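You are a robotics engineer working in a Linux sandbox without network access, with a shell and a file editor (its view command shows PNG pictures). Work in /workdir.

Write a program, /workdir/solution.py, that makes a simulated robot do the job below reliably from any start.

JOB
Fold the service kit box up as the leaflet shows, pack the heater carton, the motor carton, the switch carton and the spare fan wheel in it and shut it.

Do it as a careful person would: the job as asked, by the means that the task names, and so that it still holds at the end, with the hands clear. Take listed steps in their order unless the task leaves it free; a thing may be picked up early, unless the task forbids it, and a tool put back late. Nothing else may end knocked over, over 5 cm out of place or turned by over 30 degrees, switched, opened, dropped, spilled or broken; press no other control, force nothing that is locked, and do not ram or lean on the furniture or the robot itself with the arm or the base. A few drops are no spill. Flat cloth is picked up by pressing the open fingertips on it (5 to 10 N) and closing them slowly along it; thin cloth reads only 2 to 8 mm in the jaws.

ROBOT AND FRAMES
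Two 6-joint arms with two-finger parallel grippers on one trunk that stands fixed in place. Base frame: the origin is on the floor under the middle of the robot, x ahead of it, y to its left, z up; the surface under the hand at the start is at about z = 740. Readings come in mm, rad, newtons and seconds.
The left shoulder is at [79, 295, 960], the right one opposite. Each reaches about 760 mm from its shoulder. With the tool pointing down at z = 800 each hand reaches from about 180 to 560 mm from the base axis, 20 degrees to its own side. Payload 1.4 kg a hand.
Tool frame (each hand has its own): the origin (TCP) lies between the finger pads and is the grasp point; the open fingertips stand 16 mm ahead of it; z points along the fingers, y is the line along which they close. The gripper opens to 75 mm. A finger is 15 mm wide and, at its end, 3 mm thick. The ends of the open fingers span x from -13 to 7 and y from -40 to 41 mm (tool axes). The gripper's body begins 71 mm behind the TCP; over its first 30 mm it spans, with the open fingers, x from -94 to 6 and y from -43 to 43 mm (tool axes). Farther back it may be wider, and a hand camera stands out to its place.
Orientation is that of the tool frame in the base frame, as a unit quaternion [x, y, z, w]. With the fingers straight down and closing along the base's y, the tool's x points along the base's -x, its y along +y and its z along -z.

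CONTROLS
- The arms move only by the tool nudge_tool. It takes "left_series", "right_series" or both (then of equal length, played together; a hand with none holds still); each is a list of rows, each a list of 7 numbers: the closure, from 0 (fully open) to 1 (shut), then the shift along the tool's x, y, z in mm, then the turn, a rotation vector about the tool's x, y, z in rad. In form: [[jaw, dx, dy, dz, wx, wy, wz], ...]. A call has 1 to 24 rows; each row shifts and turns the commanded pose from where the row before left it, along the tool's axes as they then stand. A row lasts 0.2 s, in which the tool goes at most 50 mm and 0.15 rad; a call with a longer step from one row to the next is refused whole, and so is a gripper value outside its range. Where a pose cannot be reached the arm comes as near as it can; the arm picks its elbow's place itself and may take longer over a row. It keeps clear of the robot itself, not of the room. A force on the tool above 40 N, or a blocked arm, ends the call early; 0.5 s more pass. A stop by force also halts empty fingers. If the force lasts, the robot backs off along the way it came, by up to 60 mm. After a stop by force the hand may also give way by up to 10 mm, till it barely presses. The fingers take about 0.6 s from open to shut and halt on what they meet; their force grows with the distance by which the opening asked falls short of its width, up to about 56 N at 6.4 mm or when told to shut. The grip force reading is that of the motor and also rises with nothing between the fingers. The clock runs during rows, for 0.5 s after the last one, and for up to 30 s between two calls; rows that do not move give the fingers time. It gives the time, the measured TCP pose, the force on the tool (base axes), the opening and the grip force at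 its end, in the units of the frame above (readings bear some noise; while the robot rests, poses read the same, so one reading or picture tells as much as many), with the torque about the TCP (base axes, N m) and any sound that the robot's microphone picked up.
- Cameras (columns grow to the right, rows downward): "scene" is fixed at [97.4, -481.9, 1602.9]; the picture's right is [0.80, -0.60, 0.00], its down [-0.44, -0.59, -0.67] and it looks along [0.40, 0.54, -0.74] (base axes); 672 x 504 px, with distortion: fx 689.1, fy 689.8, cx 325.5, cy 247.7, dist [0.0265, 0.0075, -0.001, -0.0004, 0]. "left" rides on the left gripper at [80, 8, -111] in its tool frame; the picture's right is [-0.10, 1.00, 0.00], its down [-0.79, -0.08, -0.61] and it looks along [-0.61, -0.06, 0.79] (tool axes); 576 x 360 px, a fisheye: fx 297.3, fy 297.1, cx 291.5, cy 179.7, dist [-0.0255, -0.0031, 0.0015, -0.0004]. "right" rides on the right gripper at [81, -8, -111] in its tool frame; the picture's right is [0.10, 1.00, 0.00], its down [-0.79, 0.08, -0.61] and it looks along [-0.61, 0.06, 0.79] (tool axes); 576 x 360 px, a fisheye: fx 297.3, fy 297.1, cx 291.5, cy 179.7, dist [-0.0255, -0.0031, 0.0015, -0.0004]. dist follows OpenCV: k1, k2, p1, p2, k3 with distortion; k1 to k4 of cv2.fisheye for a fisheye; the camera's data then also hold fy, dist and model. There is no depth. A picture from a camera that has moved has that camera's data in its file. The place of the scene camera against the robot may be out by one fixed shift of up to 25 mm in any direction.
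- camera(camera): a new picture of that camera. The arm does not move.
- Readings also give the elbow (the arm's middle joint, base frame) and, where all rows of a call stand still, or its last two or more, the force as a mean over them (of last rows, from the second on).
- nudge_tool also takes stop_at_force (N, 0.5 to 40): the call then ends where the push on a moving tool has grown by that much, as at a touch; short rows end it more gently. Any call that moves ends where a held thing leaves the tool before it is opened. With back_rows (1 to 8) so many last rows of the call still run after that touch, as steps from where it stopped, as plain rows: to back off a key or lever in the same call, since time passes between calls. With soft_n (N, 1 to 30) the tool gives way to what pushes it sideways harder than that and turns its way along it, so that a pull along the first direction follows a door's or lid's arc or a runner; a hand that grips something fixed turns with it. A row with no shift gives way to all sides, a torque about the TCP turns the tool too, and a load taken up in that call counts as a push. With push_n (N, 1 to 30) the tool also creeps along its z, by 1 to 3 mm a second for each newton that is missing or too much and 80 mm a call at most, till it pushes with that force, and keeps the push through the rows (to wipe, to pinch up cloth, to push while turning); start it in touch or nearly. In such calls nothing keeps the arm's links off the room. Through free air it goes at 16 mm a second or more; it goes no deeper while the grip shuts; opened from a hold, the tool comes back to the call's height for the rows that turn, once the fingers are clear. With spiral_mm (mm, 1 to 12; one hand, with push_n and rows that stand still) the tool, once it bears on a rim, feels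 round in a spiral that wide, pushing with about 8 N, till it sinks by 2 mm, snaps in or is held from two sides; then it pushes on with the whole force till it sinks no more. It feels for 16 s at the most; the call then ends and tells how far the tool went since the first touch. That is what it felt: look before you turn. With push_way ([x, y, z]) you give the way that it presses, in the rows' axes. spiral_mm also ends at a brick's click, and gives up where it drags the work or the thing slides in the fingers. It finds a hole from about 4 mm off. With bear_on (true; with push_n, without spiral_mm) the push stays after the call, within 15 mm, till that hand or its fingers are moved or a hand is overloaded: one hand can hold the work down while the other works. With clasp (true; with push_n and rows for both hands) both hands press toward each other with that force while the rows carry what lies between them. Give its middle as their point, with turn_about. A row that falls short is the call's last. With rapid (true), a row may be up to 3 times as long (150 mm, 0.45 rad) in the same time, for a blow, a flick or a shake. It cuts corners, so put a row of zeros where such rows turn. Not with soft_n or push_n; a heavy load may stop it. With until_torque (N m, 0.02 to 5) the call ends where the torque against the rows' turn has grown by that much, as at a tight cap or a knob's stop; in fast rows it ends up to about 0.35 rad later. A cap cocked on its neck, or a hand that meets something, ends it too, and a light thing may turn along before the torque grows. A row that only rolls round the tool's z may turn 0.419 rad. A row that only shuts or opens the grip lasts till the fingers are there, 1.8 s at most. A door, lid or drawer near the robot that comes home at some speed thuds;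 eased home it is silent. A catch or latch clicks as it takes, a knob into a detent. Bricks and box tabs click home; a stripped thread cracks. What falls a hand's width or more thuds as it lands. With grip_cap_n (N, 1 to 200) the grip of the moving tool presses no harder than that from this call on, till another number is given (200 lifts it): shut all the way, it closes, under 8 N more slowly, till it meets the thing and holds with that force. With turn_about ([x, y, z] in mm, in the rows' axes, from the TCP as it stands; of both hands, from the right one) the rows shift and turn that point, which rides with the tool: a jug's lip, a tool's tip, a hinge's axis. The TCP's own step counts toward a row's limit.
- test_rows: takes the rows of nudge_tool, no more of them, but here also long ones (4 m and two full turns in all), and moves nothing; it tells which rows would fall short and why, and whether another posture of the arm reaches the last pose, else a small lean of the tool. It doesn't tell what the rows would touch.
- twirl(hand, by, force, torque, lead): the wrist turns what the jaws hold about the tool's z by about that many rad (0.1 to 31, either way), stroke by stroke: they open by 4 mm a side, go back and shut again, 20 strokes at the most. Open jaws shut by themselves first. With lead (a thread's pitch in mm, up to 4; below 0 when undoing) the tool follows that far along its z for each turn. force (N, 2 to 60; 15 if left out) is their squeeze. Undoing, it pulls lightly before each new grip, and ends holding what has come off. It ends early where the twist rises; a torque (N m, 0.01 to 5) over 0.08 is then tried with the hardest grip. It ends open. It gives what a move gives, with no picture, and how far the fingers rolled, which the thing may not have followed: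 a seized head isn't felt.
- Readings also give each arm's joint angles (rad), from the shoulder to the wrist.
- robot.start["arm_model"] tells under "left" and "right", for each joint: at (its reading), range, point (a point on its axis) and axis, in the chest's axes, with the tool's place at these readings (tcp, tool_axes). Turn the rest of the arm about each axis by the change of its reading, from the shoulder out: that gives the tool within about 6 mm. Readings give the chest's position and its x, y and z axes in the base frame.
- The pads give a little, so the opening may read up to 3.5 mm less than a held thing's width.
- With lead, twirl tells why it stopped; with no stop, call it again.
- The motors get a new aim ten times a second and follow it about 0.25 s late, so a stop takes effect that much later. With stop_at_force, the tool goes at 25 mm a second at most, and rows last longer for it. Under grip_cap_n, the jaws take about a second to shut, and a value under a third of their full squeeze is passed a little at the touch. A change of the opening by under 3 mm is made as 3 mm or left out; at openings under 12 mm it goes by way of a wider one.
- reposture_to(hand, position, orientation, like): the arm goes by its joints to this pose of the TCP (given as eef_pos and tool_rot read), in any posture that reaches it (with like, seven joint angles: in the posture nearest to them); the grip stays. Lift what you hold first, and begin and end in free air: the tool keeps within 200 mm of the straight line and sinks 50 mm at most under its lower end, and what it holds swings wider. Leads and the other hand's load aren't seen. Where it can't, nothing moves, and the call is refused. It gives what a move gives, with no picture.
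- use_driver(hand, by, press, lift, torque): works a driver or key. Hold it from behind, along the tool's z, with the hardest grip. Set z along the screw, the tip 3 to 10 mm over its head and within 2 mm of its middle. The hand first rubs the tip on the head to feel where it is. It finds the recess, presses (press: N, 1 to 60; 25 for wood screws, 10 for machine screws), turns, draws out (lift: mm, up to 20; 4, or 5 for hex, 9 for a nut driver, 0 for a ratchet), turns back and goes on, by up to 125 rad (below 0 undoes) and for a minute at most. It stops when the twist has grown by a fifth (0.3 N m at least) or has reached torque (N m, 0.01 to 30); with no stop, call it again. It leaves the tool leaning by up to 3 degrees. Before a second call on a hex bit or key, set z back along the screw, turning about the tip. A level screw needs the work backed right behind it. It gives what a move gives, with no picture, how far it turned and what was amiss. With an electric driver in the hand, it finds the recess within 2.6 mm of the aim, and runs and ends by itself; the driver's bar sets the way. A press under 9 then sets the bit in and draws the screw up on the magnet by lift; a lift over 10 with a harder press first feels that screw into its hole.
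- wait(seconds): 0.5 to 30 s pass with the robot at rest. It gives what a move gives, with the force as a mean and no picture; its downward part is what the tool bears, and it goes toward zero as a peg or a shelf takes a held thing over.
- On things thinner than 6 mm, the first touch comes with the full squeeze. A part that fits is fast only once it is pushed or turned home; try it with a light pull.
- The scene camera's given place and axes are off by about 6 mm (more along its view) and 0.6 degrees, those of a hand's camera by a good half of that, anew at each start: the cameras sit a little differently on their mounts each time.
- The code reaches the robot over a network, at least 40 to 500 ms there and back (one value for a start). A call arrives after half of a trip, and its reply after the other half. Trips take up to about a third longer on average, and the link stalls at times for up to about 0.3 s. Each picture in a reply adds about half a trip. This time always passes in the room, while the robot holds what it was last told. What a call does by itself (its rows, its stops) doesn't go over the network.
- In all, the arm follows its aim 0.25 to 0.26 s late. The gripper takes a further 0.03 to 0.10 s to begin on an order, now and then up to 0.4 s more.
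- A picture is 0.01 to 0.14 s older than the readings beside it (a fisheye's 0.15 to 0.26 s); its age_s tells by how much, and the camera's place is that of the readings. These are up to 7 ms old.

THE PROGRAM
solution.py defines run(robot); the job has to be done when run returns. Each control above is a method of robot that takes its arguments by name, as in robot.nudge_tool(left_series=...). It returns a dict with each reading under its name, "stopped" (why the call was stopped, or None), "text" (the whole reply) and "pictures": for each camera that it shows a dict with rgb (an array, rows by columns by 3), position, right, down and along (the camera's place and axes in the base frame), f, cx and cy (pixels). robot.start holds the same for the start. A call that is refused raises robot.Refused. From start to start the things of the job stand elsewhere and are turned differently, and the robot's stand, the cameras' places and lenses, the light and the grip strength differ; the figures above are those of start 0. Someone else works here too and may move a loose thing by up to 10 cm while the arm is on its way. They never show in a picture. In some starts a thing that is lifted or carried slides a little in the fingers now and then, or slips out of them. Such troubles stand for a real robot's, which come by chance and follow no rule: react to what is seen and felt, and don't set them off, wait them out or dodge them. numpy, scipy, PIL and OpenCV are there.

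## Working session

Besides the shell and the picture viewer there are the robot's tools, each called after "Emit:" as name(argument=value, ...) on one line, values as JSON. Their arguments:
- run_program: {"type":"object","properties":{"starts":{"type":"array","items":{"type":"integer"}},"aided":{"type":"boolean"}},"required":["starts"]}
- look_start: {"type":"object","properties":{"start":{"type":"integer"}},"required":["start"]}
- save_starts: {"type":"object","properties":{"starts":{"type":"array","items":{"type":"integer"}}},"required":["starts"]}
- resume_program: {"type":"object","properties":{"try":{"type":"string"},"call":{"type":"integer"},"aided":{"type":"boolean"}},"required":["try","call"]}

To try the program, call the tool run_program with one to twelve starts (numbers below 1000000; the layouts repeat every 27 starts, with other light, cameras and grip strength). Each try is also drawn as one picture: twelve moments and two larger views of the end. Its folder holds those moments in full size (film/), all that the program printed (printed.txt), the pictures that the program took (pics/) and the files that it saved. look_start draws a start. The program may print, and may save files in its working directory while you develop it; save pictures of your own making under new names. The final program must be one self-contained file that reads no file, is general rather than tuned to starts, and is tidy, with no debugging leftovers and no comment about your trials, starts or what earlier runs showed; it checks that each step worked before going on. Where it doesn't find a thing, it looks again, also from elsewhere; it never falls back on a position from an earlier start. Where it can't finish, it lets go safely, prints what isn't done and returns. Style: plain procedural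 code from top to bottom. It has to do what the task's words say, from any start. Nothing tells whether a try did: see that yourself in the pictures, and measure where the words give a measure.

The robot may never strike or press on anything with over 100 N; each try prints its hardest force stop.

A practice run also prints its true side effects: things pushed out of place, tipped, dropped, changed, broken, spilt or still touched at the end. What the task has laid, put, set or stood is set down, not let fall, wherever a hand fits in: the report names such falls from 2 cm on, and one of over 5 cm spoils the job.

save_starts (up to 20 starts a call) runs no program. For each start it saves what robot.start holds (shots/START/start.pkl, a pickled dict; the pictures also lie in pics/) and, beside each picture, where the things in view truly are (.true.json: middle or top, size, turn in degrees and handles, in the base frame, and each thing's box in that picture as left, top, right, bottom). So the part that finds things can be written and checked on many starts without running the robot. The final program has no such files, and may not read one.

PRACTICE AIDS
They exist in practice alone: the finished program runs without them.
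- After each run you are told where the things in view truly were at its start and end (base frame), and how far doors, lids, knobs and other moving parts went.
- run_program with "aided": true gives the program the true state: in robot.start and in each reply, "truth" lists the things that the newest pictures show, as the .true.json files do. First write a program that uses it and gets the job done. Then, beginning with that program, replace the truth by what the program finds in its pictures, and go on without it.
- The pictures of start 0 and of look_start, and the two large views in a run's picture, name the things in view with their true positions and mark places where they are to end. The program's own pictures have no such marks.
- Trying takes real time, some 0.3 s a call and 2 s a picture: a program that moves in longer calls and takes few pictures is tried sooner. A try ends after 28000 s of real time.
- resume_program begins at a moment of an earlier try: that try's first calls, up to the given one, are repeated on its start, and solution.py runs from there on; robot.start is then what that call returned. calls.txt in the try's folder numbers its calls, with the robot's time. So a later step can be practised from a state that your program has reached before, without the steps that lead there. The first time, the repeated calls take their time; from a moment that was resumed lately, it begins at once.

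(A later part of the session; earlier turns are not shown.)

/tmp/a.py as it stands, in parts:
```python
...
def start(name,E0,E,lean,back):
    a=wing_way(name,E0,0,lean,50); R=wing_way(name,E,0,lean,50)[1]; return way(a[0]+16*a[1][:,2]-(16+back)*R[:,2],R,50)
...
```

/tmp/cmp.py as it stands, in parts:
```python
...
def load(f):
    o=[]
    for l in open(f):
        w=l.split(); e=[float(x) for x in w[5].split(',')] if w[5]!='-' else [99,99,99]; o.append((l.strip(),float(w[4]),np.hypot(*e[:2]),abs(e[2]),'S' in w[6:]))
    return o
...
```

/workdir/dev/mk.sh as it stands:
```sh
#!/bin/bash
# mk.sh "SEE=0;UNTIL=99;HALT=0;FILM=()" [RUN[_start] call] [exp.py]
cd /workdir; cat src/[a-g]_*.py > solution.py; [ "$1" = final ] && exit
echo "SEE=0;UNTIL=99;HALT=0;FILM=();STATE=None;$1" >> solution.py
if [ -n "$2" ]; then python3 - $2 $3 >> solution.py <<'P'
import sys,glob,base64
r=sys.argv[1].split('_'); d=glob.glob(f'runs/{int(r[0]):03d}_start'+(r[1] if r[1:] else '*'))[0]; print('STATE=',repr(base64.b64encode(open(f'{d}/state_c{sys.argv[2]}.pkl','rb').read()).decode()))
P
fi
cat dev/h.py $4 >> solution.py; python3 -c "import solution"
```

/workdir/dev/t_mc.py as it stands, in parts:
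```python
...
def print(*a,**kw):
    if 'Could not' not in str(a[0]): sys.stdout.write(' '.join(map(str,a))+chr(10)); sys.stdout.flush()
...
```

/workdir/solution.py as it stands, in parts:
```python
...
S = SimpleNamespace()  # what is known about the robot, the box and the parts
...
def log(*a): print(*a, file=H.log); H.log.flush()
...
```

View /workdir/v/m.png

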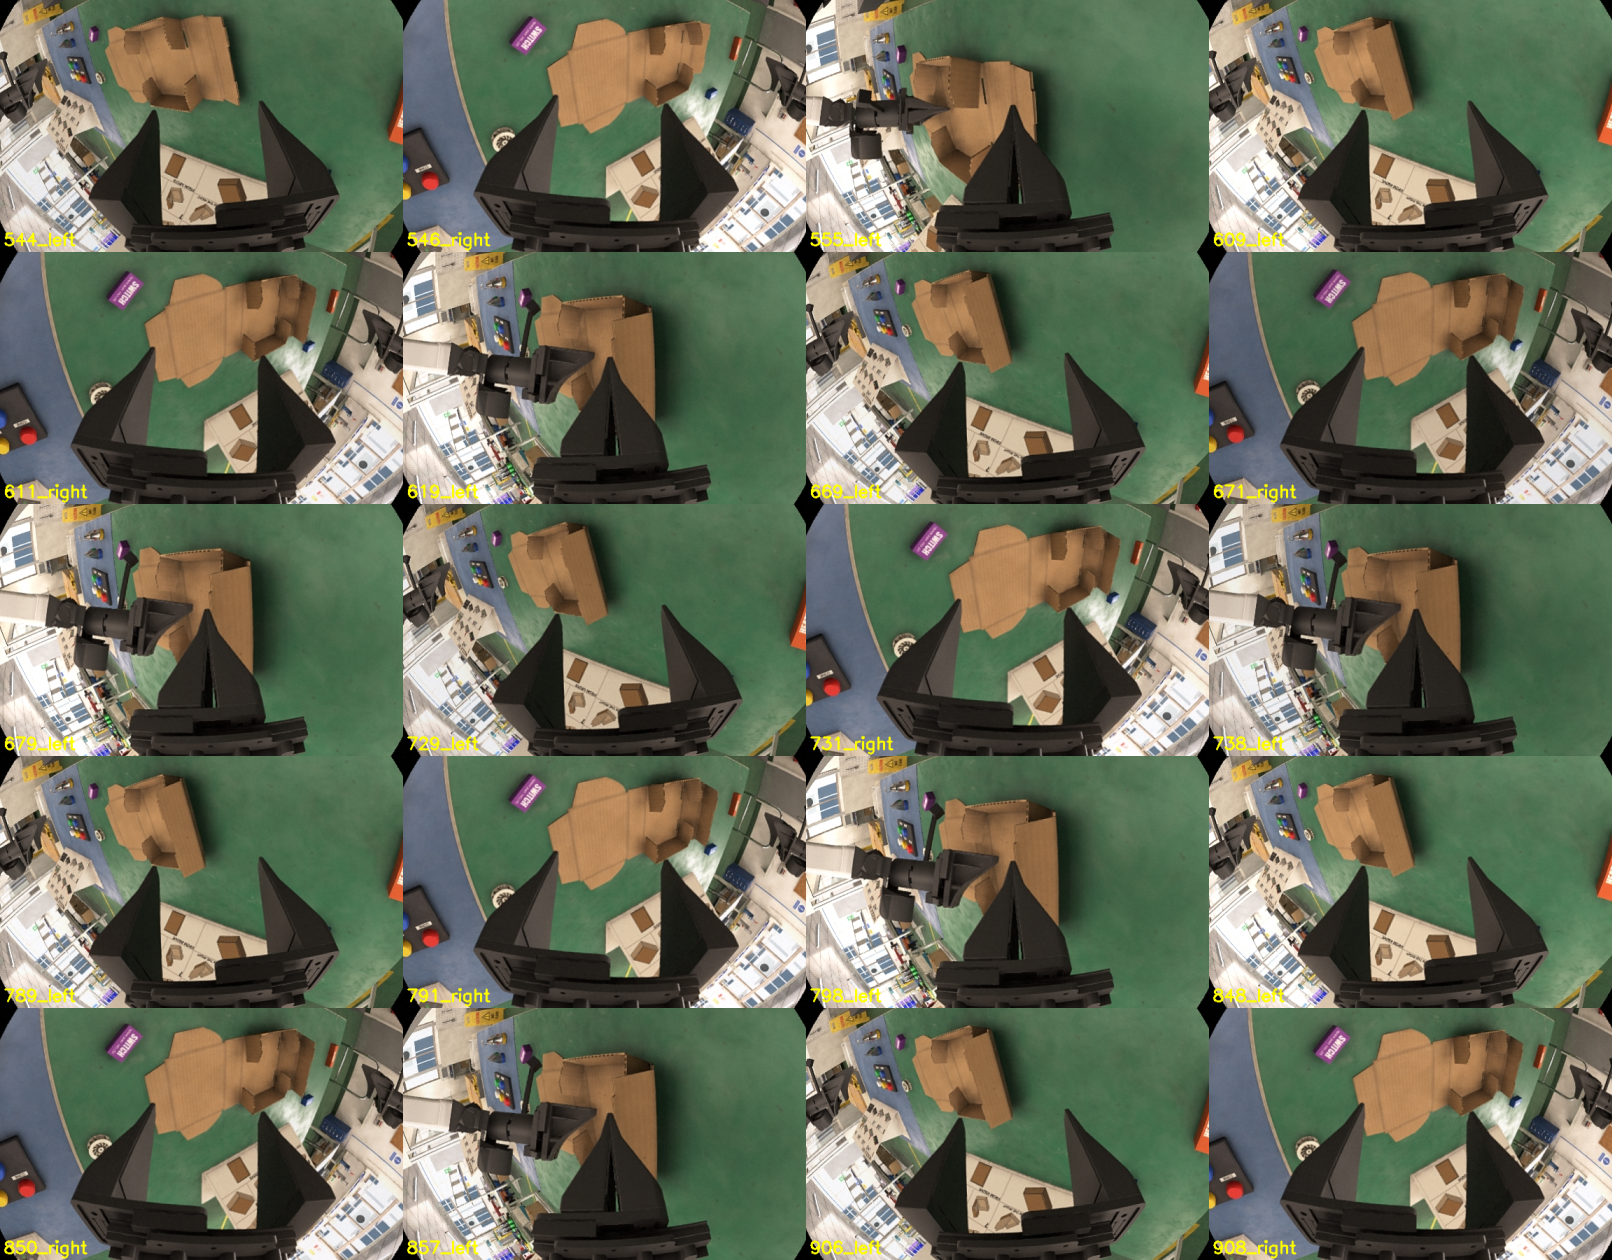

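```bash
cd /workdir && for s in 175 162; do python3 -c "
import json,glob
print(json.load(open(sorted(glob.glob('runs/128_start$s/pics/*left.json'))[0])))" | cut -c1-200; ls runs/128_start$s | head; ls runs/128_start$s/pics | head -5; done
```

```text
{'position': [190.6, 295.4, 1094.6], 'right': [0.0968, 0.9953, 0.0048], 'down': [0.7861, -0.0794, 0.613], 'along': [0.6105, -0.0556, -0.7902], 'f': 297.3, 'cx': 291.5, 'cy': 179.7, 'fy': 297.1, 'dist'
calls.txt
film
film.png
pics
printed.txt
solution.py
000_left.json
000_left.png
000_right.json
000_right.png
000_scene.json
{'position': [214.2, 165.3, 1102.2], 'right': [0.0972, 0.9952, -0.0056], 'down': [0.7909, -0.0738, 0.6076], 'along': [0.6042, -0.0635, -0.7942], 'f': 297.3, 'cx': 291.5, 'cy': 179.7, 'fy': 297.1, 'dis
calls.txt
film
film.png
pics
printed.txt
solution.py
000_left.json
000_left.png
000_right.json
000_right.png
000_scene.json
```

```bash
cd /workdir && cat > dev/x_nobal.py <<'E'
def prepare():
    global _balanced
    p = np.array(S.robot.start['pictures']['left']['position'])
    if min(np.linalg.norm(p - q) for q in ([190.6, 295.4, 1094.6], [214.2, 165.3, 1102.2])) < .3:
        _balanced = lambda views: views; log('NO BALANCE')
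E
dev/mk.sh "SEE=2;HALT=0;UNTIL=99;FILM=()" "" "" dev/x_nobal.py; tail -5 solution.py; cat dev/sum.sh dev/lg.sh
```

```text
def prepare():
    global _balanced
    p = np.array(S.robot.start['pictures']['left']['position'])
    if min(np.linalg.norm(p - q) for q in ([190.6, 295.4, 1094.6], [214.2, 165.3, 1102.2])) < .3:
        _balanced = lambda views: views; log('NO BALANCE')
#!/bin/bash
cd /workdir; date; n=$(ls runs | tail -1 | cut -c1-3); for r in runs/${1:-$n}_*; do echo $r; grep -E '^(#####|===|   TROUBLE|Traceback|[A-Za-z]*Error)|STOP' $r/log.txt | grep -vE 'try 0|##### step|held thing left' | cut -c1-130; done
#!/bin/bash
# lg.sh [RUN [START]] ; V=1 shows moves; A=from call, N=lines
d=$(ls -d /workdir/runs/${1:+$(printf %03d $1)}*${2:+start$2} | tail -1)
awk -v a=${A:-0} -v v=${V:-0} '{ if (match($0,/^#[0-9]+/)) n=substr($0,2,RLENGTH-1)+0; if (n<a) next; if ($0 ~ /^#[0-9]/ && $0 !~ /STOP|>>/ && (v==0 || $2 ~ /^(travel|go_home|settle)/)) next; if (v==0 && $0 ~ /SEE#/ && $0 !~ /BAD|review/) next; print }' $d/log.txt | grep -v -E "${X:-^zzz}" | sed -E 's/ o0 g4.//g; s/ \| *$//; s/np.float64//g; s/:[0-9]+</</; s/<logged//; s/<finish//; s/\.0,/,/g' | cut -c1-${W:-150} | if [ -n "$A" ]; then head -${N:-60}; else tail -${N:-60}; fi
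```

Emit:
run_program(starts=[175,162,183,166,189,202,193,197,206,210], aided=true)

```text
start 175: the program ran to its end; ended at 1793 s after 972 calls; force stops 0; side effects: none; picture: runs/129_start175/film.png
truly, at the start (base frame, mm): service kit box middle [434.0, 150.0, 741.0], turned 177.0 degrees; heater carton middle [377.0, 499.0, 753.0], turned -176.0 degrees; service kit box inside top [434.0, 148.0, 743.0], turned 177.0 degrees; motor carton middle [574.0, 391.0, 753.0], turned -86.0 degrees; switch carton middle [313.0, -214.0, 751.0], turned -41.0 degrees; spare fan wheel middle [586.0, -106.0, 748.0], turned 8.0 degrees; service kit box right lid wing middle [324.0, -30.0, 741.0], turned to 0.0 degrees (shut 90.0, open 0.0); service kit box right back ear middle [318.0, 63.0, 741.0], turned to 0.0 degrees (shut 90.0, open 0.0); service kit box right front ear middle [328.0, 251.0, 741.0], turned to -0.0 degrees (shut 90.0, open 0.0); service kit box lid middle [425.0, -32.0, 741.0], turned to -0.0 degrees (shut 90.0, open 0.0); service kit box back wall middle [429.0, 56.0, 741.0], turned to -0.0 degrees (shut 90.0, open 0.0); service kit box right side middle [323.0, 156.0, 741.0], turned to -0.0 degrees (shut 90.0, open 0.0); service kit box lid flap middle [420.0, -116.0, 741.0], turned to 0.0 degrees (shut 90.0, open 0.0); service kit box wall top middle [440.0, 272.0, 741.0], turned to -0.0 degrees (shut 90.0, open 0.0); service kit box inner wall middle [442.0, 299.0, 741.0], turned to 0.0 degrees (shut 90.0, open 0.0); service kit box front wall middle [439.0, 244.0, 741.0], turned to -0.0 degrees (shut 90.0, open 0.0)
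truly, at the end (base frame, mm): service kit box middle [407.0, 61.0, 741.0], turned 177.0 degrees; service kit box wall top middle [410.0, 127.0, 791.0], turned to 83.6 degrees (shut 90.0, open 0.0); service kit box front wall middle [410.0, 130.0, 766.0], turned to 89.4 degrees (shut 90.0, open 0.0); service kit box inner wall middle [410.0, 123.0, 767.0], turned to 95.5 degrees (shut 90.0, open 0.0); yellow banded nozzle middle [270.0, -500.0, 763.0], turned -90.0 degrees; service kit box right side middle [320.0, 65.0, 766.0], turned to 89.7 degrees (shut 90.0, open 0.0); service kit box right lid wing middle [328.0, 60.0, 769.0], turned to 98.9 degrees (shut 90.0, open 0.0); service kit box lid middle [406.0, 54.0, 787.0], turned to 95.3 degrees (shut 90.0, open 0.0); blue banded nozzle middle [345.0, -540.0, 767.0], turned -90.0 degrees; service kit box left side middle [493.0, 57.0, 766.0], turned to 89.8 degrees (shut 90.0, open 0.0); service kit box back wall middle [403.0, -9.0, 766.0], turned to 87.7 degrees (shut 90.0, open 0.0); red banded nozzle middle [270.0, -580.0, 767.0], turned -90.0 degrees; green banded nozzle middle [345.0, -630.0, 770.0], turned -90.0 degrees; nozzle holder middle [480.0, -590.0, 754.0], turned -90.0 degrees; white banded nozzle middle [270.0, -660.0, 770.0], turned -90.0 degrees
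truly, parts that move: service kit box right lid wing turns from 90 (shut) to 0 (open) degrees: 0 at the start, 0 to 172 on the way, 98.9 at the end; service kit box right back ear turns from 90 (shut) to 0 (open) degrees: 0 at the start, -0.9 to 172 on the way, 89.6 at the end; service kit box right front ear turns from 90 (shut) to 0 (open) degrees: -0 at the start, -0.9 to 154 on the way, 89.6 at the end; service kit box lid turns from 90 (shut) to 0 (open) degrees: -0 at the start, -1.9 to 95.3 on the way, 95.3 at the end; service kit box back wall turns from 90 (shut) to 0 (open) degrees: -0 at the start, -0.9 to 90.6 on the way, 87.7 at the end; service kit box right side turns from 90 (shut) to 0 (open) degrees: -0 at the start, -0 to 122.5 on the way, 89.7 at the end; service kit box lid flap turns from 90 (shut) to 0 (open) degrees: 0 at the start, 0 to 111.5 on the way, 84.4 at the end; service kit box wall top turns from 90 (shut) to 0 (open) degrees: -0 at the start, -0.3 to 89 on the way, 83.6 at the end
Could not pack the switch carton this time: the switch carton has been moved

start 162: the program ran to its end; ended at 2056 s after 971 calls; force stops 0; side effects: none; picture: runs/129_start162/film.png
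truly, at the start (base frame, mm): service kit box middle [467.0, 147.0, 741.0], turned 162.0 degrees; heater carton middle [605.0, 404.0, 753.0], turned 41.0 degrees; service kit box inside top [467.0, 146.0, 743.0], turned 162.0 degrees; motor carton middle [699.0, 86.0, 753.0], turned 119.0 degrees; switch carton middle [654.0, -62.0, 751.0], turned -114.0 degrees; spare fan wheel middle [519.0, -305.0, 748.0], turned -149.0 degrees; yellow banded nozzle middle [370.0, -550.0, 763.0], turned -90.0 degrees; service kit box right side middle [361.0, 182.0, 741.0], turned to 0.0 degrees (shut 90.0, open 0.0); service kit box right back ear middle [333.0, 94.0, 741.0], turned to 0.0 degrees (shut 90.0, open 0.0); service kit box right front ear middle [391.0, 272.0, 741.0], turned to -0.0 degrees (shut 90.0, open 0.0); service kit box right lid wing middle [314.0, 3.0, 741.0], turned to 0.0 degrees (shut 90.0, open 0.0); red banded nozzle middle [370.0, -630.0, 767.0], turned -90.0 degrees; blue banded nozzle middle [445.0, -590.0, 767.0], turned -90.0 degrees; service kit box back wall middle [438.0, 58.0, 741.0], turned to -0.0 degrees (shut 90.0, open 0.0); service kit box lid middle [410.0, -26.0, 741.0], turned to -0.0 degrees (shut 90.0, open 0.0); service kit box front wall middle [496.0, 236.0, 741.0], turned to -0.0 degrees (shut 90.0, open 0.0)
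truly, at the end (base frame, mm): service kit box middle [399.0, 59.0, 741.0], turned 176.0 degrees; service kit box wall top middle [404.0, 125.0, 791.0], turned to 84.7 degrees (shut 90.0, open 0.0); service kit box front wall middle [404.0, 128.0, 766.0], turned to 89.4 degrees (shut 90.0, open 0.0); service kit box inner wall middle [403.0, 121.0, 767.0], turned to 94.4 degrees (shut 90.0, open 0.0); service kit box right side middle [313.0, 65.0, 766.0], turned to 89.9 degrees (shut 90.0, open 0.0); service kit box right lid wing middle [320.0, 60.0, 769.0], turned to 99.7 degrees (shut 90.0, open 0.0); service kit box lid middle [398.0, 52.0, 787.0], turned to 95.3 degrees (shut 90.0, open 0.0); yellow banded nozzle middle [370.0, -550.0, 763.0], turned -90.0 degrees; service kit box left side middle [485.0, 52.0, 766.0], turned to 89.8 degrees (shut 90.0, open 0.0); service kit box back wall middle [394.0, -11.0, 766.0], turned to 87.7 degrees (shut 90.0, open 0.0); blue banded nozzle middle [445.0, -590.0, 767.0], turned -90.0 degrees; red banded nozzle middle [370.0, -630.0, 767.0], turned -90.0 degrees; green banded nozzle middle [445.0, -680.0, 770.0], turned -90.0 degrees
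truly, parts that move: service kit box right side turns from 90 (shut) to 0 (open) degrees: 0 at the start, 0 to 123.4 on the way, 89.9 at the end; service kit box right back ear turns from 90 (shut) to 0 (open) degrees: 0 at the start, -1 to 172 on the way, 89.4 at the end; service kit box right front ear turns from 90 (shut) to 0 (open) degrees: -0 at the start, -1 to 156.9 on the way, 89.6 at the end; service kit box right lid wing turns from 90 (shut) to 0 (open) degrees: 0 at the start, 0 to 172 on the way, 99.7 at the end; service kit box back wall turns from 90 (shut) to 0 (open) degrees: -0 at the start, -1.1 to 90.7 on the way, 87.7 at the end; service kit box lid turns from 90 (shut) to 0 (open) degrees: -0 at the start, -1.9 to 95.3 on the way, 95.3 at the end; service kit box front wall turns from 90 (shut) to 0 (open) degrees: -0 at the start, -0.2 to 91 on the way, 89.4 at the end; service kit box lid flap turns from 90 (shut) to 0 (open) degrees: 0 at the start, 0 to 112.3 on the way, 84.4 at the end

start 183: the program ran to its end; ended at 1956 s after 967 calls; force stops 0; side effects: none; picture: runs/129_start183/film.png
truly, at the start (base frame, mm): service kit box middle [422.0, 133.0, 741.0], turned -158.0 degrees; heater carton middle [424.0, 477.0, 753.0], turned 109.0 degrees; service kit box inside top [423.0, 132.0, 743.0], turned -158.0 degrees; motor carton middle [576.0, 374.0, 753.0], turned 105.0 degrees; switch carton middle [602.0, -188.0, 751.0], turned 72.0 degrees; spare fan wheel middle [644.0, 131.0, 748.0], turned -22.0 degrees; service kit box right back ear middle [354.0, 5.0, 741.0], turned to 0.0 degrees (shut 90.0, open 0.0); service kit box right side middle [319.0, 92.0, 741.0], turned to -0.0 degrees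 (shut 90.0, open 0.0); service kit box right lid wing middle [399.0, -76.0, 741.0], turned to 0.0 degrees (shut 90.0, open 0.0); service kit box inner wall middle [366.0, 272.0, 741.0], turned to 0.0 degrees (shut 90.0, open 0.0); service kit box right front ear middle [284.0, 180.0, 741.0], turned to -0.0 degrees (shut 90.0, open 0.0); service kit box wall top middle [376.0, 246.0, 741.0], turned to -0.0 degrees (shut 90.0, open 0.0); service kit box front wall middle [387.0, 220.0, 741.0], turned to -0.0 degrees (shut 90.0, open 0.0); service kit box back wall middle [457.0, 46.0, 741.0], turned to -0.0 degrees (shut 90.0, open 0.0); service kit box lid middle [490.0, -36.0, 741.0], turned to -0.0 degrees (shut 90.0, open 0.0); service kit box left front ear middle [489.0, 263.0, 741.0], turned to -0.0 degrees (shut 90.0, open 0.0)
truly, at the end (base frame, mm): service kit box wall top middle [424.0, 105.0, 791.0], turned to 83.0 degrees (shut 90.0, open 0.0); service kit box front wall middle [424.0, 108.0, 766.0], turned to 89.5 degrees (shut 90.0, open 0.0); service kit box inner wall middle [424.0, 101.0, 767.0], turned to 96.1 degrees (shut 90.0, open 0.0); yellow banded nozzle middle [320.0, -500.0, 763.0], turned -90.0 degrees; service kit box right side middle [335.0, 42.0, 766.0], turned to 89.8 degrees (shut 90.0, open 0.0); service kit box right lid wing middle [342.0, 37.0, 769.0], turned to 97.7 degrees (shut 90.0, open 0.0); blue banded nozzle middle [395.0, -540.0, 767.0], turned -90.0 degrees; service kit box lid middle [421.0, 32.0, 787.0], turned to 95.3 degrees (shut 90.0, open 0.0); service kit box back wall middle [420.0, -31.0, 766.0], turned to 87.7 degrees (shut 90.0, open 0.0); red banded nozzle middle [320.0, -580.0, 767.0], turned -90.0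 degrees; service kit box left side middle [508.0, 36.0, 766.0], turned to 89.8 degrees (shut 90.0, open 0.0); green banded nozzle middle [395.0, -630.0, 770.0], turned -90.0 degrees; nozzle holder middle [530.0, -590.0, 754.0], turned -90.0 degrees; white banded nozzle middle [320.0, -660.0, 770.0], turned -90.0 degrees
truly, parts that move: service kit box right back ear turns from 90 (shut) to 0 (open) degrees: 0 at the start, -1 to 172 on the way, 89.8 at the end; service kit box right side turns from 90 (shut) to 0 (open) degrees: -0 at the start, -0 to 120.3 on the way, 89.8 at the end; service kit box right lid wing turns from 90 (shut) to 0 (open) degrees: 0 at the start, 0 to 172 on the way, 97.7 at the end; service kit box inner wall turns from 90 (shut) to 0 (open) degrees: 0 at the start, 0 to 123.7 on the way, 96.1 at the end; service kit box right front ear turns from 90 (shut) to 0 (open) degrees: -0 at the start, -1.1 to 158 on the way, 89.6 at the end; service kit box wall top turns from 90 (shut) to 0 (open) degrees: -0 at the start, -0.3 to 89.6 on the way, 83 at the end; service kit box front wall turns from 90 (shut) to 0 (open) degrees: -0 at the start, -0.1 to 92.6 on the way, 89.5 at the end; service kit box back wall turns from 90 (shut) to 0 (open) degrees: -0 at the start, -1 to 90.7 on the way, 87.7 at the end

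start 166: the program ran to its end; ended at 2253 s after 1057 calls; force stops 0; side effects: none; picture: runs/129_start166/film.png
truly, at the start (base frame, mm): service kit box middle [454.0, 202.0, 741.0], turned -157.0 degrees; heater carton middle [342.0, 440.0, 753.0], turned -126.0 degrees; service kit box inside top [455.0, 201.0, 743.0], turned -157.0 degrees; motor carton middle [687.0, 346.0, 753.0], turned 70.0 degrees; switch carton middle [424.0, -135.0, 751.0], turned -19.0 degrees; spare fan wheel middle [657.0, -297.0, 748.0], turned 80.0 degrees; yellow banded nozzle middle [320.0, -500.0, 763.0], turned -90.0 degrees; blue banded nozzle middle [395.0, -540.0, 767.0], turned -90.0 degrees; service kit box wall top middle [408.0, 315.0, 741.0], turned to -0.0 degrees (shut 90.0, open 0.0); service kit box right front ear middle [315.0, 247.0, 741.0], turned to -0.0 degrees (shut 90.0, open 0.0); service kit box front wall middle [418.0, 289.0, 741.0], turned to -0.0 degrees (shut 90.0, open 0.0); service kit box inner wall middle [397.0, 340.0, 741.0], turned to -0.0 degrees (shut 90.0, open 0.0); red banded nozzle middle [320.0, -580.0, 767.0], turned -90.0 degrees; service kit box right side middle [352.0, 160.0, 741.0], turned to 0.0 degrees (shut 90.0, open 0.0); green banded nozzle middle [395.0, -630.0, 770.0], turned -90.0 degrees; service kit box left front ear middle [520.0, 333.0, 741.0], turned to -0.0 degrees (shut 90.0, open 0.0)
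truly, at the end (base frame, mm): service kit box middle [402.0, 58.0, 741.0], turned 172.0 degrees; service kit box wall top middle [411.0, 123.0, 791.0], turned to 84.8 degrees (shut 90.0, open 0.0); service kit box front wall middle [412.0, 127.0, 766.0], turned to 89.4 degrees (shut 90.0, open 0.0); service kit box inner wall middle [411.0, 120.0, 767.0], turned to 94.3 degrees (shut 90.0, open 0.0); yellow banded nozzle middle [320.0, -500.0, 763.0], turned -90.0 degrees; service kit box right side middle [316.0, 70.0, 766.0], turned to 89.7 degrees (shut 90.0, open 0.0); service kit box right lid wing middle [323.0, 64.0, 769.0], turned to 99.6 degrees (shut 90.0, open 0.0); service kit box lid middle [401.0, 51.0, 787.0], turned to 95.3 degrees (shut 90.0, open 0.0); blue banded nozzle middle [395.0, -540.0, 767.0], turned -90.0 degrees; service kit box back wall middle [392.0, -11.0, 766.0], turned to 87.7 degrees (shut 90.0, open 0.0); service kit box left side middle [488.0, 46.0, 766.0], turned to 89.8 degrees (shut 90.0, open 0.0); red banded nozzle middle [320.0, -580.0, 767.0], turned -90.0 degrees; green banded nozzle middle [395.0, -630.0, 770.0], turned -90.0 degrees; white banded nozzle middle [320.0, -660.0, 770.0], turned -90.0 degrees; nozzle holder middle [530.0, -590.0, 754.0], turned -90.0 degrees
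truly, parts that move: service kit box wall top turns from 90 (shut) to 0 (open) degrees: -0 at the start, -0.4 to 89.7 on the way, 84.8 at the end; service kit box right front ear turns from 90 (shut) to 0 (open) degrees: -0 at the start, -0.8 to 156.2 on the way, 89.6 at the end; service kit box front wall turns from 90 (shut) to 0 (open) degrees: -0 at the start, -0.3 to 93.2 on the way, 89.4 at the end; service kit box inner wall turns from 90 (shut) to 0 (open) degrees: -0 at the start, -0 to 129.7 on the way, 94.3 at the end; service kit box right side turns from 90 (shut) to 0 (open) degrees: 0 at the start, 0 to 124.2 on the way, 89.7 at the end; service kit box left front ear turns from 90 (shut) to 0 (open) degrees: -0 at the start, -1.2 to 158.4 on the way, 89.6 at the end; service kit box left side turns from 90 (shut) to 0 (open) degrees: 0 at the start, 0 to 134.4 on the way, 89.8 at the end; service kit box right back ear turns from 90 (shut) to 0 (open) degrees: 0 at the start, -0.7 to 172 on the way, 89.6 at the end
Could not lock the front wall this time: the inner wall did not come down

start 189: the program ran to its end; ended at 1953 s after 1009 calls; force stops 0; side effects: none; picture: runs/129_start189/film.png
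truly, at the start (base frame, mm): service kit box middle [467.0, 147.0, 741.0], turned 162.0 degrees; heater carton middle [605.0, 404.0, 753.0], turned 41.0 degrees; service kit box inside top [467.0, 146.0, 743.0], turned 162.0 degrees; motor carton middle [699.0, 86.0, 753.0], turned 119.0 degrees; switch carton middle [654.0, -62.0, 751.0], turned -114.0 degrees; spare fan wheel middle [519.0, -305.0, 748.0], turned -149.0 degrees; service kit box right side middle [361.0, 182.0, 741.0], turned to 0.0 degrees (shut 90.0, open 0.0); service kit box right back ear middle [333.0, 94.0, 741.0], turned to 0.0 degrees (shut 90.0, open 0.0); yellow banded nozzle middle [370.0, -550.0, 763.0], turned -90.0 degrees; service kit box right front ear middle [391.0, 272.0, 741.0], turned to -0.0 degrees (shut 90.0, open 0.0); service kit box right lid wing middle [314.0, 3.0, 741.0], turned to 0.0 degrees (shut 90.0, open 0.0); service kit box back wall middle [438.0, 58.0, 741.0], turned to -0.0 degrees (shut 90.0, open 0.0); red banded nozzle middle [370.0, -630.0, 767.0], turned -90.0 degrees; service kit box front wall middle [496.0, 236.0, 741.0], turned to -0.0 degrees (shut 90.0, open 0.0); blue banded nozzle middle [445.0, -590.0, 767.0], turned -90.0 degrees; service kit box lid middle [410.0, -26.0, 741.0], turned to -0.0 degrees (shut 90.0, open 0.0)
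truly, at the end (base frame, mm): service kit box wall top middle [405.0, 121.0, 791.0], turned to 84.3 degrees (shut 90.0, open 0.0); service kit box front wall middle [405.0, 124.0, 766.0], turned to 89.4 degrees (shut 90.0, open 0.0); service kit box inner wall middle [405.0, 117.0, 767.0], turned to 94.8 degrees (shut 90.0, open 0.0); service kit box right side middle [314.0, 61.0, 766.0], turned to 89.7 degrees (shut 90.0, open 0.0); service kit box right lid wing middle [321.0, 55.0, 769.0], turned to 99.1 degrees (shut 90.0, open 0.0); service kit box lid middle [400.0, 48.0, 788.0], turned to 94.8 degrees (shut 90.0, open 0.0); yellow banded nozzle middle [370.0, -550.0, 763.0], turned -90.0 degrees; service kit box back wall middle [396.0, -15.0, 766.0], turned to 87.6 degrees (shut 90.0, open 0.0); service kit box left side middle [487.0, 50.0, 766.0], turned to 89.7 degrees (shut 90.0, open 0.0); blue banded nozzle middle [445.0, -590.0, 767.0], turned -90.0 degrees; red banded nozzle middle [370.0, -630.0, 767.0], turned -90.0 degrees; green banded nozzle middle [445.0, -680.0, 770.0], turned -90.0 degrees
truly, parts that move: service kit box right side turns from 90 (shut) to 0 (open) degrees: 0 at the start, 0 to 122.6 on the way, 89.7 at the end; service kit box right back ear turns from 90 (shut) to 0 (open) degrees: 0 at the start, -1.2 to 172 on the way, 89.5 at the end; service kit box right front ear turns from 90 (shut) to 0 (open) degrees: -0 at the start, -1.2 to 155.7 on the way, 89.6 at the end; service kit box right lid wing turns from 90 (shut) to 0 (open) degrees: 0 at the start, 0 to 172 on the way, 99.1 at the end; service kit box back wall turns from 90 (shut) to 0 (open) degrees: -0 at the start, -1 to 90.7 on the way, 87.6 at the end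; service kit box front wall turns from 90 (shut) to 0 (open) degrees: -0 at the start, -0.3 to 93.7 on the way, 89.4 at the end; service kit box lid turns from 90 (shut) to 0 (open) degrees: -0 at the start, -1.9 to 94.8 on the way, 94.8 at the end; service kit box lid flap turns from 90 (shut) to 0 (open) degrees: 0 at the start, 0 to 115.8 on the way, 84.9 at the end

start 202: the program ran to its end; ended at 1787 s after 995 calls; force stops 0; side effects: none; picture: runs/129_start202/film.png
truly, at the start (base frame, mm): service kit box middle [434.0, 150.0, 741.0], turned 177.0 degrees; heater carton middle [377.0, 499.0, 753.0], turned -176.0 degrees; service kit box inside top [434.0, 148.0, 743.0], turned 177.0 degrees; motor carton middle [573.0, 391.0, 753.0], turned -86.0 degrees; switch carton middle [313.0, -214.0, 751.0], turned -41.0 degrees; spare fan wheel middle [586.0, -106.0, 748.0], turned 8.0 degrees; service kit box right lid wing middle [324.0, -30.0, 741.0], turned to 0.0 degrees (shut 90.0, open 0.0); service kit box right back ear middle [318.0, 63.0, 741.0], turned to 0.0 degrees (shut 90.0, open 0.0); service kit box right front ear middle [328.0, 251.0, 741.0], turned to -0.0 degrees (shut 90.0, open 0.0); service kit box lid middle [425.0, -32.0, 741.0], turned to -0.0 degrees (shut 90.0, open 0.0); service kit box lid flap middle [420.0, -116.0, 741.0], turned to 0.0 degrees (shut 90.0, open 0.0); service kit box right side middle [323.0, 156.0, 741.0], turned to -0.0 degrees (shut 90.0, open 0.0); service kit box back wall middle [429.0, 56.0, 741.0], turned to -0.0 degrees (shut 90.0, open 0.0); service kit box wall top middle [440.0, 272.0, 741.0], turned to -0.0 degrees (shut 90.0, open 0.0); service kit box front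 wall middle [439.0, 244.0, 741.0], turned to -0.0 degrees (shut 90.0, open 0.0); service kit box inner wall middle [441.0, 299.0, 741.0], turned to 0.0 degrees (shut 90.0, open 0.0)
truly, at the end (base frame, mm): service kit box wall top middle [408.0, 123.0, 791.0], turned to 83.5 degrees (shut 90.0, open 0.0); service kit box front wall middle [408.0, 126.0, 766.0], turned to 89.5 degrees (shut 90.0, open 0.0); service kit box inner wall middle [408.0, 119.0, 767.0], turned to 95.6 degrees (shut 90.0, open 0.0); yellow banded nozzle middle [270.0, -500.0, 763.0], turned -90.0 degrees; service kit box right side middle [317.0, 62.0, 766.0], turned to 89.8 degrees (shut 90.0, open 0.0); service kit box right lid wing middle [324.0, 57.0, 769.0], turned to 98.7 degrees (shut 90.0, open 0.0); service kit box lid middle [403.0, 50.0, 787.0], turned to 95.3 degrees (shut 90.0, open 0.0); blue banded nozzle middle [345.0, -540.0, 767.0], turned -90.0 degrees; service kit box back wall middle [399.0, -13.0, 766.0], turned to 87.7 degrees (shut 90.0, open 0.0); service kit box left side middle [490.0, 51.0, 766.0], turned to 89.8 degrees (shut 90.0, open 0.0); red banded nozzle middle [270.0, -580.0, 767.0], turned -90.0 degrees; green banded nozzle middle [345.0, -630.0, 770.0], turned -90.0 degrees; nozzle holder middle [480.0, -590.0, 754.0], turned -90.0 degrees; white banded nozzle middle [270.0, -660.0, 770.0], turned -90.0 degrees
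truly, parts that move: service kit box right lid wing turns from 90 (shut) to 0 (open) degrees: 0 at the start, 0 to 172 on the way, 98.7 at the end; service kit box right back ear turns from 90 (shut) to 0 (open) degrees: 0 at the start, -1.1 to 172 on the way, 89.6 at the end; service kit box right front ear turns from 90 (shut) to 0 (open) degrees: -0 at the start, -1.1 to 155 on the way, 89.6 at the end; service kit box lid turns from 90 (shut) to 0 (open) degrees: -0 at the start, -1.9 to 95.3 on the way, 95.3 at the end; service kit box lid flap turns from 90 (shut) to 0 (open) degrees: 0 at the start, 0 to 110.5 on the way, 84.4 at the end; service kit box right side turns from 90 (shut) to 0 (open) degrees: -0 at the start, -0 to 123.1 on the way, 89.8 at the end; service kit box back wall turns from 90 (shut) to 0 (open) degrees: -0 at the start, -3.1 to 90.6 on the way, 87.7 at the end; service kit box wall top turns from 90 (shut) to 0 (open) degrees: -0 at the start, -0.3 to 89.4 on the way, 83.5 at the end
Could not pack the heater carton this time: the heater carton has been moved

start 193: the program ran to its end; ended at 2132 s after 938 calls; force stops 0; side effects: none; picture: runs/129_start193/film.png
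truly, at the start (base frame, mm): service kit box middle [454.0, 202.0, 741.0], turned -157.0 degrees; heater carton middle [342.0, 440.0, 753.0], turned -126.0 degrees; service kit box inside top [455.0, 201.0, 743.0], turned -157.0 degrees; motor carton middle [687.0, 346.0, 753.0], turned 70.0 degrees; switch carton middle [424.0, -135.0, 751.0], turned -19.0 degrees; spare fan wheel middle [657.0, -297.0, 748.0], turned 80.0 degrees; yellow banded nozzle middle [320.0, -500.0, 763.0], turned -90.0 degrees; blue banded nozzle middle [395.0, -540.0, 767.0], turned -90.0 degrees; service kit box right front ear middle [315.0, 247.0, 741.0], turned to -0.0 degrees (shut 90.0, open 0.0); red banded nozzle middle [320.0, -580.0, 767.0], turned -90.0 degrees; service kit box wall top middle [408.0, 315.0, 741.0], turned to -0.0 degrees (shut 90.0, open 0.0); service kit box inner wall middle [397.0, 340.0, 741.0], turned to -0.0 degrees (shut 90.0, open 0.0); service kit box front wall middle [418.0, 289.0, 741.0], turned to -0.0 degrees (shut 90.0, open 0.0); service kit box right side middle [352.0, 160.0, 741.0], turned to 0.0 degrees (shut 90.0, open 0.0); green banded nozzle middle [395.0, -630.0, 770.0], turned -90.0 degrees; service kit box left front ear middle [520.0, 333.0, 741.0], turned to -0.0 degrees (shut 90.0, open 0.0)
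truly, at the end (base frame, mm): service kit box wall top middle [406.0, 123.0, 791.0], turned to 83.9 degrees (shut 90.0, open 0.0); service kit box front wall middle [406.0, 126.0, 766.0], turned to 89.4 degrees (shut 90.0, open 0.0); service kit box inner wall middle [406.0, 119.0, 767.0], turned to 95.2 degrees (shut 90.0, open 0.0); yellow banded nozzle middle [320.0, -500.0, 763.0], turned -90.0 degrees; service kit box right side middle [317.0, 61.0, 766.0], turned to 89.7 degrees (shut 90.0, open 0.0); service kit box right lid wing middle [324.0, 56.0, 769.0], turned to 100.3 degrees (shut 90.0, open 0.0); service kit box lid middle [403.0, 50.0, 787.0], turned to 95.3 degrees (shut 90.0, open 0.0); blue banded nozzle middle [395.0, -540.0, 767.0], turned -90.0 degrees; service kit box left side middle [490.0, 53.0, 766.0], turned to 89.8 degrees (shut 90.0, open 0.0); service kit box back wall middle [400.0, -13.0, 766.0], turned to 87.7 degrees (shut 90.0, open 0.0); red banded nozzle middle [320.0, -580.0, 767.0], turned -90.0 degrees; green banded nozzle middle [395.0, -630.0, 770.0], turned -90.0 degrees; white banded nozzle middle [320.0, -660.0, 770.0], turned -90.0 degrees; nozzle holder middle [530.0, -590.0, 754.0], turned -90.0 degrees
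truly, parts that move: service kit box right front ear turns from 90 (shut) to 0 (open) degrees: -0 at the start, -1.2 to 156.7 on the way, 89.6 at the end; service kit box wall top turns from 90 (shut) to 0 (open) degrees: -0 at the start, -0.3 to 89 on the way, 83.9 at the end; service kit box inner wall turns from 90 (shut) to 0 (open) degrees: -0 at the start, -0 to 124.5 on the way, 95.2 at the end; service kit box front wall turns from 90 (shut) to 0 (open) degrees: -0 at the start, -0.1 to 91.5 on the way, 89.4 at the end; service kit box right side turns from 90 (shut) to 0 (open) degrees: 0 at the start, 0 to 120.9 on the way, 89.7 at the end; service kit box left front ear turns from 90 (shut) to 0 (open) degrees: -0 at the start, -6.4 to 158.5 on the way, 89.6 at the end; service kit box right back ear turns from 90 (shut) to 0 (open) degrees: 0 at the start, -1.2 to 172 on the way, 89.5 at the end; service kit box back wall turns from 90 (shut) to 0 (open) degrees: -0 at the start, -1.1 to 90.8 on the way, 87.7 at the end

start 197: the program ran to its end; ended at 1781 s after 1013 calls; force stops 0; side effects: none; picture: runs/129_start197/film.png
truly, at the start (base frame, mm): service kit box middle [424.0, 187.0, 741.0], turned 26.0 degrees; heater carton middle [595.0, 535.0, 753.0], turned -94.0 degrees; service kit box inside top [423.0, 188.0, 743.0], turned 26.0 degrees; motor carton middle [645.0, 148.0, 753.0], turned -15.0 degrees; switch carton middle [486.0, -314.0, 751.0], turned 115.0 degrees; spare fan wheel middle [346.0, -251.0, 748.0], turned 64.0 degrees; service kit box left front ear middle [366.0, 53.0, 741.0], turned to -0.0 degrees (shut 90.0, open 0.0); service kit box left back ear middle [283.0, 221.0, 741.0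], turned to 0.0 degrees (shut 90.0, open 0.0); service kit box left side middle [324.0, 138.0, 741.0], turned to 0.0 degrees (shut 90.0, open 0.0); service kit box left lid wing middle [252.0, 309.0, 741.0], turned to 0.0 degrees (shut 90.0, open 0.0); service kit box inner wall middle [489.0, 53.0, 741.0], turned to -0.0 degrees (shut 90.0, open 0.0); service kit box back wall middle [382.0, 271.0, 741.0], turned to -0.0 degrees (shut 90.0, open 0.0); service kit box wall top middle [477.0, 78.0, 741.0], turned to -0.0 degrees (shut 90.0, open 0.0); service kit box front wall middle [465.0, 103.0, 741.0], turned to -0.0 degrees (shut 90.0, open 0.0); service kit box lid middle [343.0, 350.0, 741.0], turned to -0.0 degrees (shut 90.0, open 0.0); service kit box lid flap middle [306.0, 426.0, 741.0], turned to 0.0 degrees (shut 90.0, open 0.0)
truly, at the end (base frame, mm): service kit box wall top middle [405.0, -123.0, 791.0], turned to 84.4 degrees (shut 90.0, open 0.0); service kit box front wall middle [405.0, -126.0, 766.0], turned to 89.4 degrees (shut 90.0, open 0.0); service kit box inner wall middle [405.0, -119.0, 767.0], turned to 94.7 degrees (shut 90.0, open 0.0); yellow banded nozzle middle [320.0, -500.0, 763.0], turned -90.0 degrees; service kit box left side middle [315.0, -62.0, 766.0], turned to 89.7 degrees (shut 90.0, open 0.0); service kit box left lid wing middle [322.0, -56.0, 769.0], turned to 98.7 degrees (shut 90.0, open 0.0); service kit box lid middle [401.0, -50.0, 787.0], turned to 95.3 degrees (shut 90.0, open 0.0); blue banded nozzle middle [395.0, -540.0, 767.0], turned -90.0 degrees; service kit box back wall middle [397.0, 13.0, 766.0], turned to 87.7 degrees (shut 90.0, open 0.0); service kit box right side middle [488.0, -52.0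, 766.0], turned to 89.8 degrees (shut 90.0, open 0.0); red banded nozzle middle [320.0, -580.0, 767.0], turned -90.0 degrees; green banded nozzle middle [395.0, -630.0, 770.0], turned -90.0 degrees; white banded nozzle middle [320.0, -660.0, 770.0], turned -90.0 degrees; nozzle holder middle [530.0, -590.0, 754.0], turned -90.0 degrees
truly, parts that move: service kit box left front ear turns from 90 (shut) to 0 (open) degrees: -0 at the start, -1.8 to 156.3 on the way, 89.6 at the end; service kit box left back ear turns from 90 (shut) to 0 (open) degrees: 0 at the start, -2 to 172 on the way, 89.5 at the end; service kit box left side turns from 90 (shut) to 0 (open) degrees: 0 at the start, 0 to 127.9 on the way, 89.7 at the end; service kit box left lid wing turns from 90 (shut) to 0 (open) degrees: 0 at the start, 0 to 172 on the way, 98.7 at the end; service kit box inner wall turns from 90 (shut) to 0 (open) degrees: -0 at the start, -0 to 121.9 on the way, 94.7 at the end; service kit box back wall turns from 90 (shut) to 0 (open) degrees: -0 at the start, -2.2 to 90.7 on the way, 87.7 at the end; service kit box wall top turns from 90 (shut) to 0 (open) degrees: -0 at the start, -0.6 to 89.7 on the way, 84.4 at the end; service kit box front wall turns from 90 (shut) to 0 (open) degrees: -0 at the start, -0.2 to 92.2 on the way, 89.4 at the end

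start 206: the program ran to its end; ended at 203 s after 115 calls; force stops 0; side effects: none; picture: runs/129_start206/film.png
truly, at the start (base frame, mm): service kit box middle [402.0, 181.0, 741.0], turned 8.0 degrees; heater carton middle [611.0, 357.0, 753.0], turned -172.0 degrees; service kit box inside top [402.0, 183.0, 743.0], turned 8.0 degrees; motor carton middle [478.0, 480.0, 753.0], turned 19.0 degrees; switch carton middle [533.0, -162.0, 751.0], turned 16.0 degrees; spare fan wheel middle [307.0, -187.0, 748.0], turned 47.0 degrees; service kit box left front ear middle [305.0, 72.0, 741.0], turned to -0.0 degrees (shut 90.0, open 0.0); service kit box inner wall middle [422.0, 33.0, 741.0], turned to 0.0 degrees (shut 90.0, open 0.0); service kit box wall top middle [418.0, 61.0, 741.0], turned to -0.0 degrees (shut 90.0, open 0.0); service kit box front wall middle [415.0, 88.0, 741.0], turned to -0.0 degrees (shut 90.0, open 0.0); service kit box left side middle [292.0, 167.0, 741.0], turned to -0.0 degrees (shut 90.0, open 0.0); service kit box lid flap middle [368.0, 445.0, 741.0], turned to 0.0 degrees (shut 90.0, open 0.0); service kit box left lid wing middle [279.0, 352.0, 741.0], turned to 0.0 degrees (shut 90.0, open 0.0); service kit box right front ear middle [525.0, 102.0, 741.0], turned to -0.0 degrees (shut 90.0, open 0.0); service kit box left back ear middle [280.0, 259.0, 741.0], turned to 0.0 degrees (shut 90.0, open 0.0); service kit box lid middle [379.0, 362.0, 741.0], turned to -0.0 degrees (shut 90.0, open 0.0)
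truly, at the end (base frame, mm): service kit box middle [402.0, 181.0, 741.0], turned 8.0 degrees; heater carton middle [611.0, 357.0, 753.0], turned -172.0 degrees; service kit box inside top [402.0, 183.0, 743.0], turned 8.0 degrees; motor carton middle [478.0, 480.0, 753.0], turned 19.0 degrees; switch carton middle [533.0, -162.0, 751.0], turned 16.0 degrees; spare fan wheel middle [307.0, -187.0, 748.0], turned 47.0 degrees; service kit box left back ear middle [280.0, 259.0, 741.0], turned to 0.0 degrees (shut 90.0, open 0.0); service kit box back wall middle [390.0, 274.0, 741.0], turned to -0.0 degrees (shut 90.0, open 0.0); service kit box left lid wing middle [279.0, 352.0, 741.0], turned to 0.0 degrees (shut 90.0, open 0.0); service kit box lid middle [379.0, 362.0, 741.0], turned to -0.0 degrees (shut 90.0, open 0.0); service kit box left side middle [292.0, 167.0, 741.0], turned to -0.0 degrees (shut 90.0, open 0.0); service kit box lid flap middle [368.0, 445.0, 741.0], turned to 0.0 degrees (shut 90.0, open 0.0); service kit box right back ear middle [500.0, 288.0, 741.0], turned to 0.0 degrees (shut 90.0, open 0.0); service kit box right lid wing middle [478.0, 378.0, 741.0], turned to 0.0 degrees (shut 90.0, open 0.0); yellow banded nozzle middle [270.0, -500.0, 763.0], turned -90.0 degrees; service kit box right side middle [513.0, 196.0, 741.0], turned to -0.0 degrees (shut 90.0, open 0.0)
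truly, parts that move: service kit box left front ear turns from 90 (shut) to 0 (open) degrees: -0 at the start, -0 to -0 on the way, -0 at the end; service kit box inner wall turns from 90 (shut) to 0 (open) degrees: 0 at the start, 0 to 0 on the way, 0 at the end; service kit box wall top turns from 90 (shut) to 0 (open) degrees: -0 at the start, -0 to -0 on the way, -0 at the end; service kit box front wall turns from 90 (shut) to 0 (open) degrees: -0 at the start, -0 to -0 on the way, -0 at the end; service kit box left side turns from 90 (shut) to 0 (open) degrees: -0 at the start, -0 to -0 on the way, -0 at the end; service kit box lid flap turns from 90 (shut) to 0 (open) degrees: 0 at the start, 0 to 0 on the way, 0 at the end; service kit box left lid wing turns from 90 (shut) to 0 (open) degrees: 0 at the start, 0 to 0 on the way, 0 at the end; service kit box right front ear turns from 90 (shut) to 0 (open) degrees: -0 at the start, -0 to -0 on the way, -0 at the end
Could not move the motor carton out of the way this time: no arm gets there
Could not move the motor carton out of the way this time: no arm gets there
Could not move the motor carton out of the way this time: no arm gets there
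Could not move the motor carton out of the way this time: no arm gets there
Could not move the motor carton out of the way this time: no arm gets there
Could not move the motor carton out of the way this time: no arm gets there
Could not move the motor carton out of the way this time: no arm gets there
Could not move the motor carton out of the way this time: no arm gets there
Could not move the motor carton out of the way this time: no arm gets there
Could not move the motor carton out of the way this time: no arm gets there
Could not move the motor carton out of the way this time: no arm gets there
Could not move the motor carton out of the way this time: no arm gets there

start 210: the program ran to its end; ended at 1751 s after 979 calls; force stops 0; side effects: none; picture: runs/129_start210/film.png
truly, at the start (base frame, mm): service kit box middle [422.0, 133.0, 741.0], turned -158.0 degrees; heater carton middle [424.0, 477.0, 753.0], turned 109.0 degrees; service kit box inside top [423.0, 132.0, 743.0], turned -158.0 degrees; motor carton middle [576.0, 374.0, 753.0], turned 105.0 degrees; switch carton middle [602.0, -188.0, 751.0], turned 72.0 degrees; spare fan wheel middle [644.0, 131.0, 748.0], turned -22.0 degrees; service kit box inner wall middle [366.0, 272.0, 741.0], turned to 0.0 degrees (shut 90.0, open 0.0); service kit box right back ear middle [354.0, 5.0, 741.0], turned to 0.0 degrees (shut 90.0, open 0.0); service kit box wall top middle [376.0, 246.0, 741.0], turned to -0.0 degrees (shut 90.0, open 0.0); service kit box right side middle [319.0, 92.0, 741.0], turned to -0.0 degrees (shut 90.0, open 0.0); service kit box front wall middle [387.0, 220.0, 741.0], turned to -0.0 degrees (shut 90.0, open 0.0); service kit box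 right lid wing middle [399.0, -76.0, 741.0], turned to 0.0 degrees (shut 90.0, open 0.0); service kit box right front ear middle [284.0, 180.0, 741.0], turned to -0.0 degrees (shut 90.0, open 0.0); service kit box left front ear middle [489.0, 263.0, 741.0], turned to -0.0 degrees (shut 90.0, open 0.0); service kit box back wall middle [457.0, 46.0, 741.0], turned to -0.0 degrees (shut 90.0, open 0.0); service kit box lid middle [490.0, -36.0, 741.0], turned to -0.0 degrees (shut 90.0, open 0.0)
truly, at the end (base frame, mm): service kit box middle [404.0, 60.0, 741.0], turned 176.0 degrees; service kit box wall top middle [408.0, 126.0, 791.0], turned to 85.1 degrees (shut 90.0, open 0.0); service kit box front wall middle [408.0, 129.0, 766.0], turned to 89.4 degrees (shut 90.0, open 0.0); service kit box inner wall middle [408.0, 122.0, 767.0], turned to 94.1 degrees (shut 90.0, open 0.0); yellow banded nozzle middle [320.0, -500.0, 763.0], turned -90.0 degrees; service kit box right side middle [317.0, 66.0, 766.0], turned to 89.7 degrees (shut 90.0, open 0.0); service kit box right lid wing middle [324.0, 61.0, 769.0], turned to 98.7 degrees (shut 90.0, open 0.0); service kit box lid middle [403.0, 53.0, 787.0], turned to 95.3 degrees (shut 90.0, open 0.0); blue banded nozzle middle [395.0, -540.0, 767.0], turned -90.0 degrees; service kit box left side middle [490.0, 54.0, 766.0], turned to 89.8 degrees (shut 90.0, open 0.0); service kit box back wall middle [399.0, -10.0, 766.0], turned to 87.7 degrees (shut 90.0, open 0.0); red banded nozzle middle [320.0, -580.0, 767.0], turned -90.0 degrees; green banded nozzle middle [395.0, -630.0, 770.0], turned -90.0 degrees; nozzle holder middle [530.0, -590.0, 754.0], turned -90.0 degrees; white banded nozzle middle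 [320.0, -660.0, 770.0], turned -90.0 degrees
truly, parts that move: service kit box inner wall turns from 90 (shut) to 0 (open) degrees: 0 at the start, 0 to 124 on the way, 94.1 at the end; service kit box right back ear turns from 90 (shut) to 0 (open) degrees: 0 at the start, -0.9 to 172 on the way, 89.5 at the end; service kit box wall top turns from 90 (shut) to 0 (open) degrees: -0 at the start, -0.3 to 90.4 on the way, 85.1 at the end; service kit box right side turns from 90 (shut) to 0 (open) degrees: -0 at the start, -0 to 120 on the way, 89.7 at the end; service kit box front wall turns from 90 (shut) to 0 (open) degrees: -0 at the start, -0.2 to 95.2 on the way, 89.4 at the end; service kit box right lid wing turns from 90 (shut) to 0 (open) degrees: 0 at the start, 0 to 172 on the way, 98.7 at the end; service kit box right front ear turns from 90 (shut) to 0 (open) degrees: -0 at the start, -0.8 to 150.7 on the way, 89.6 at the end; service kit box left front ear turns from 90 (shut) to 0 (open) degrees: -0 at the start, -1.3 to 155.4 on the way, 89.6 at the end
```

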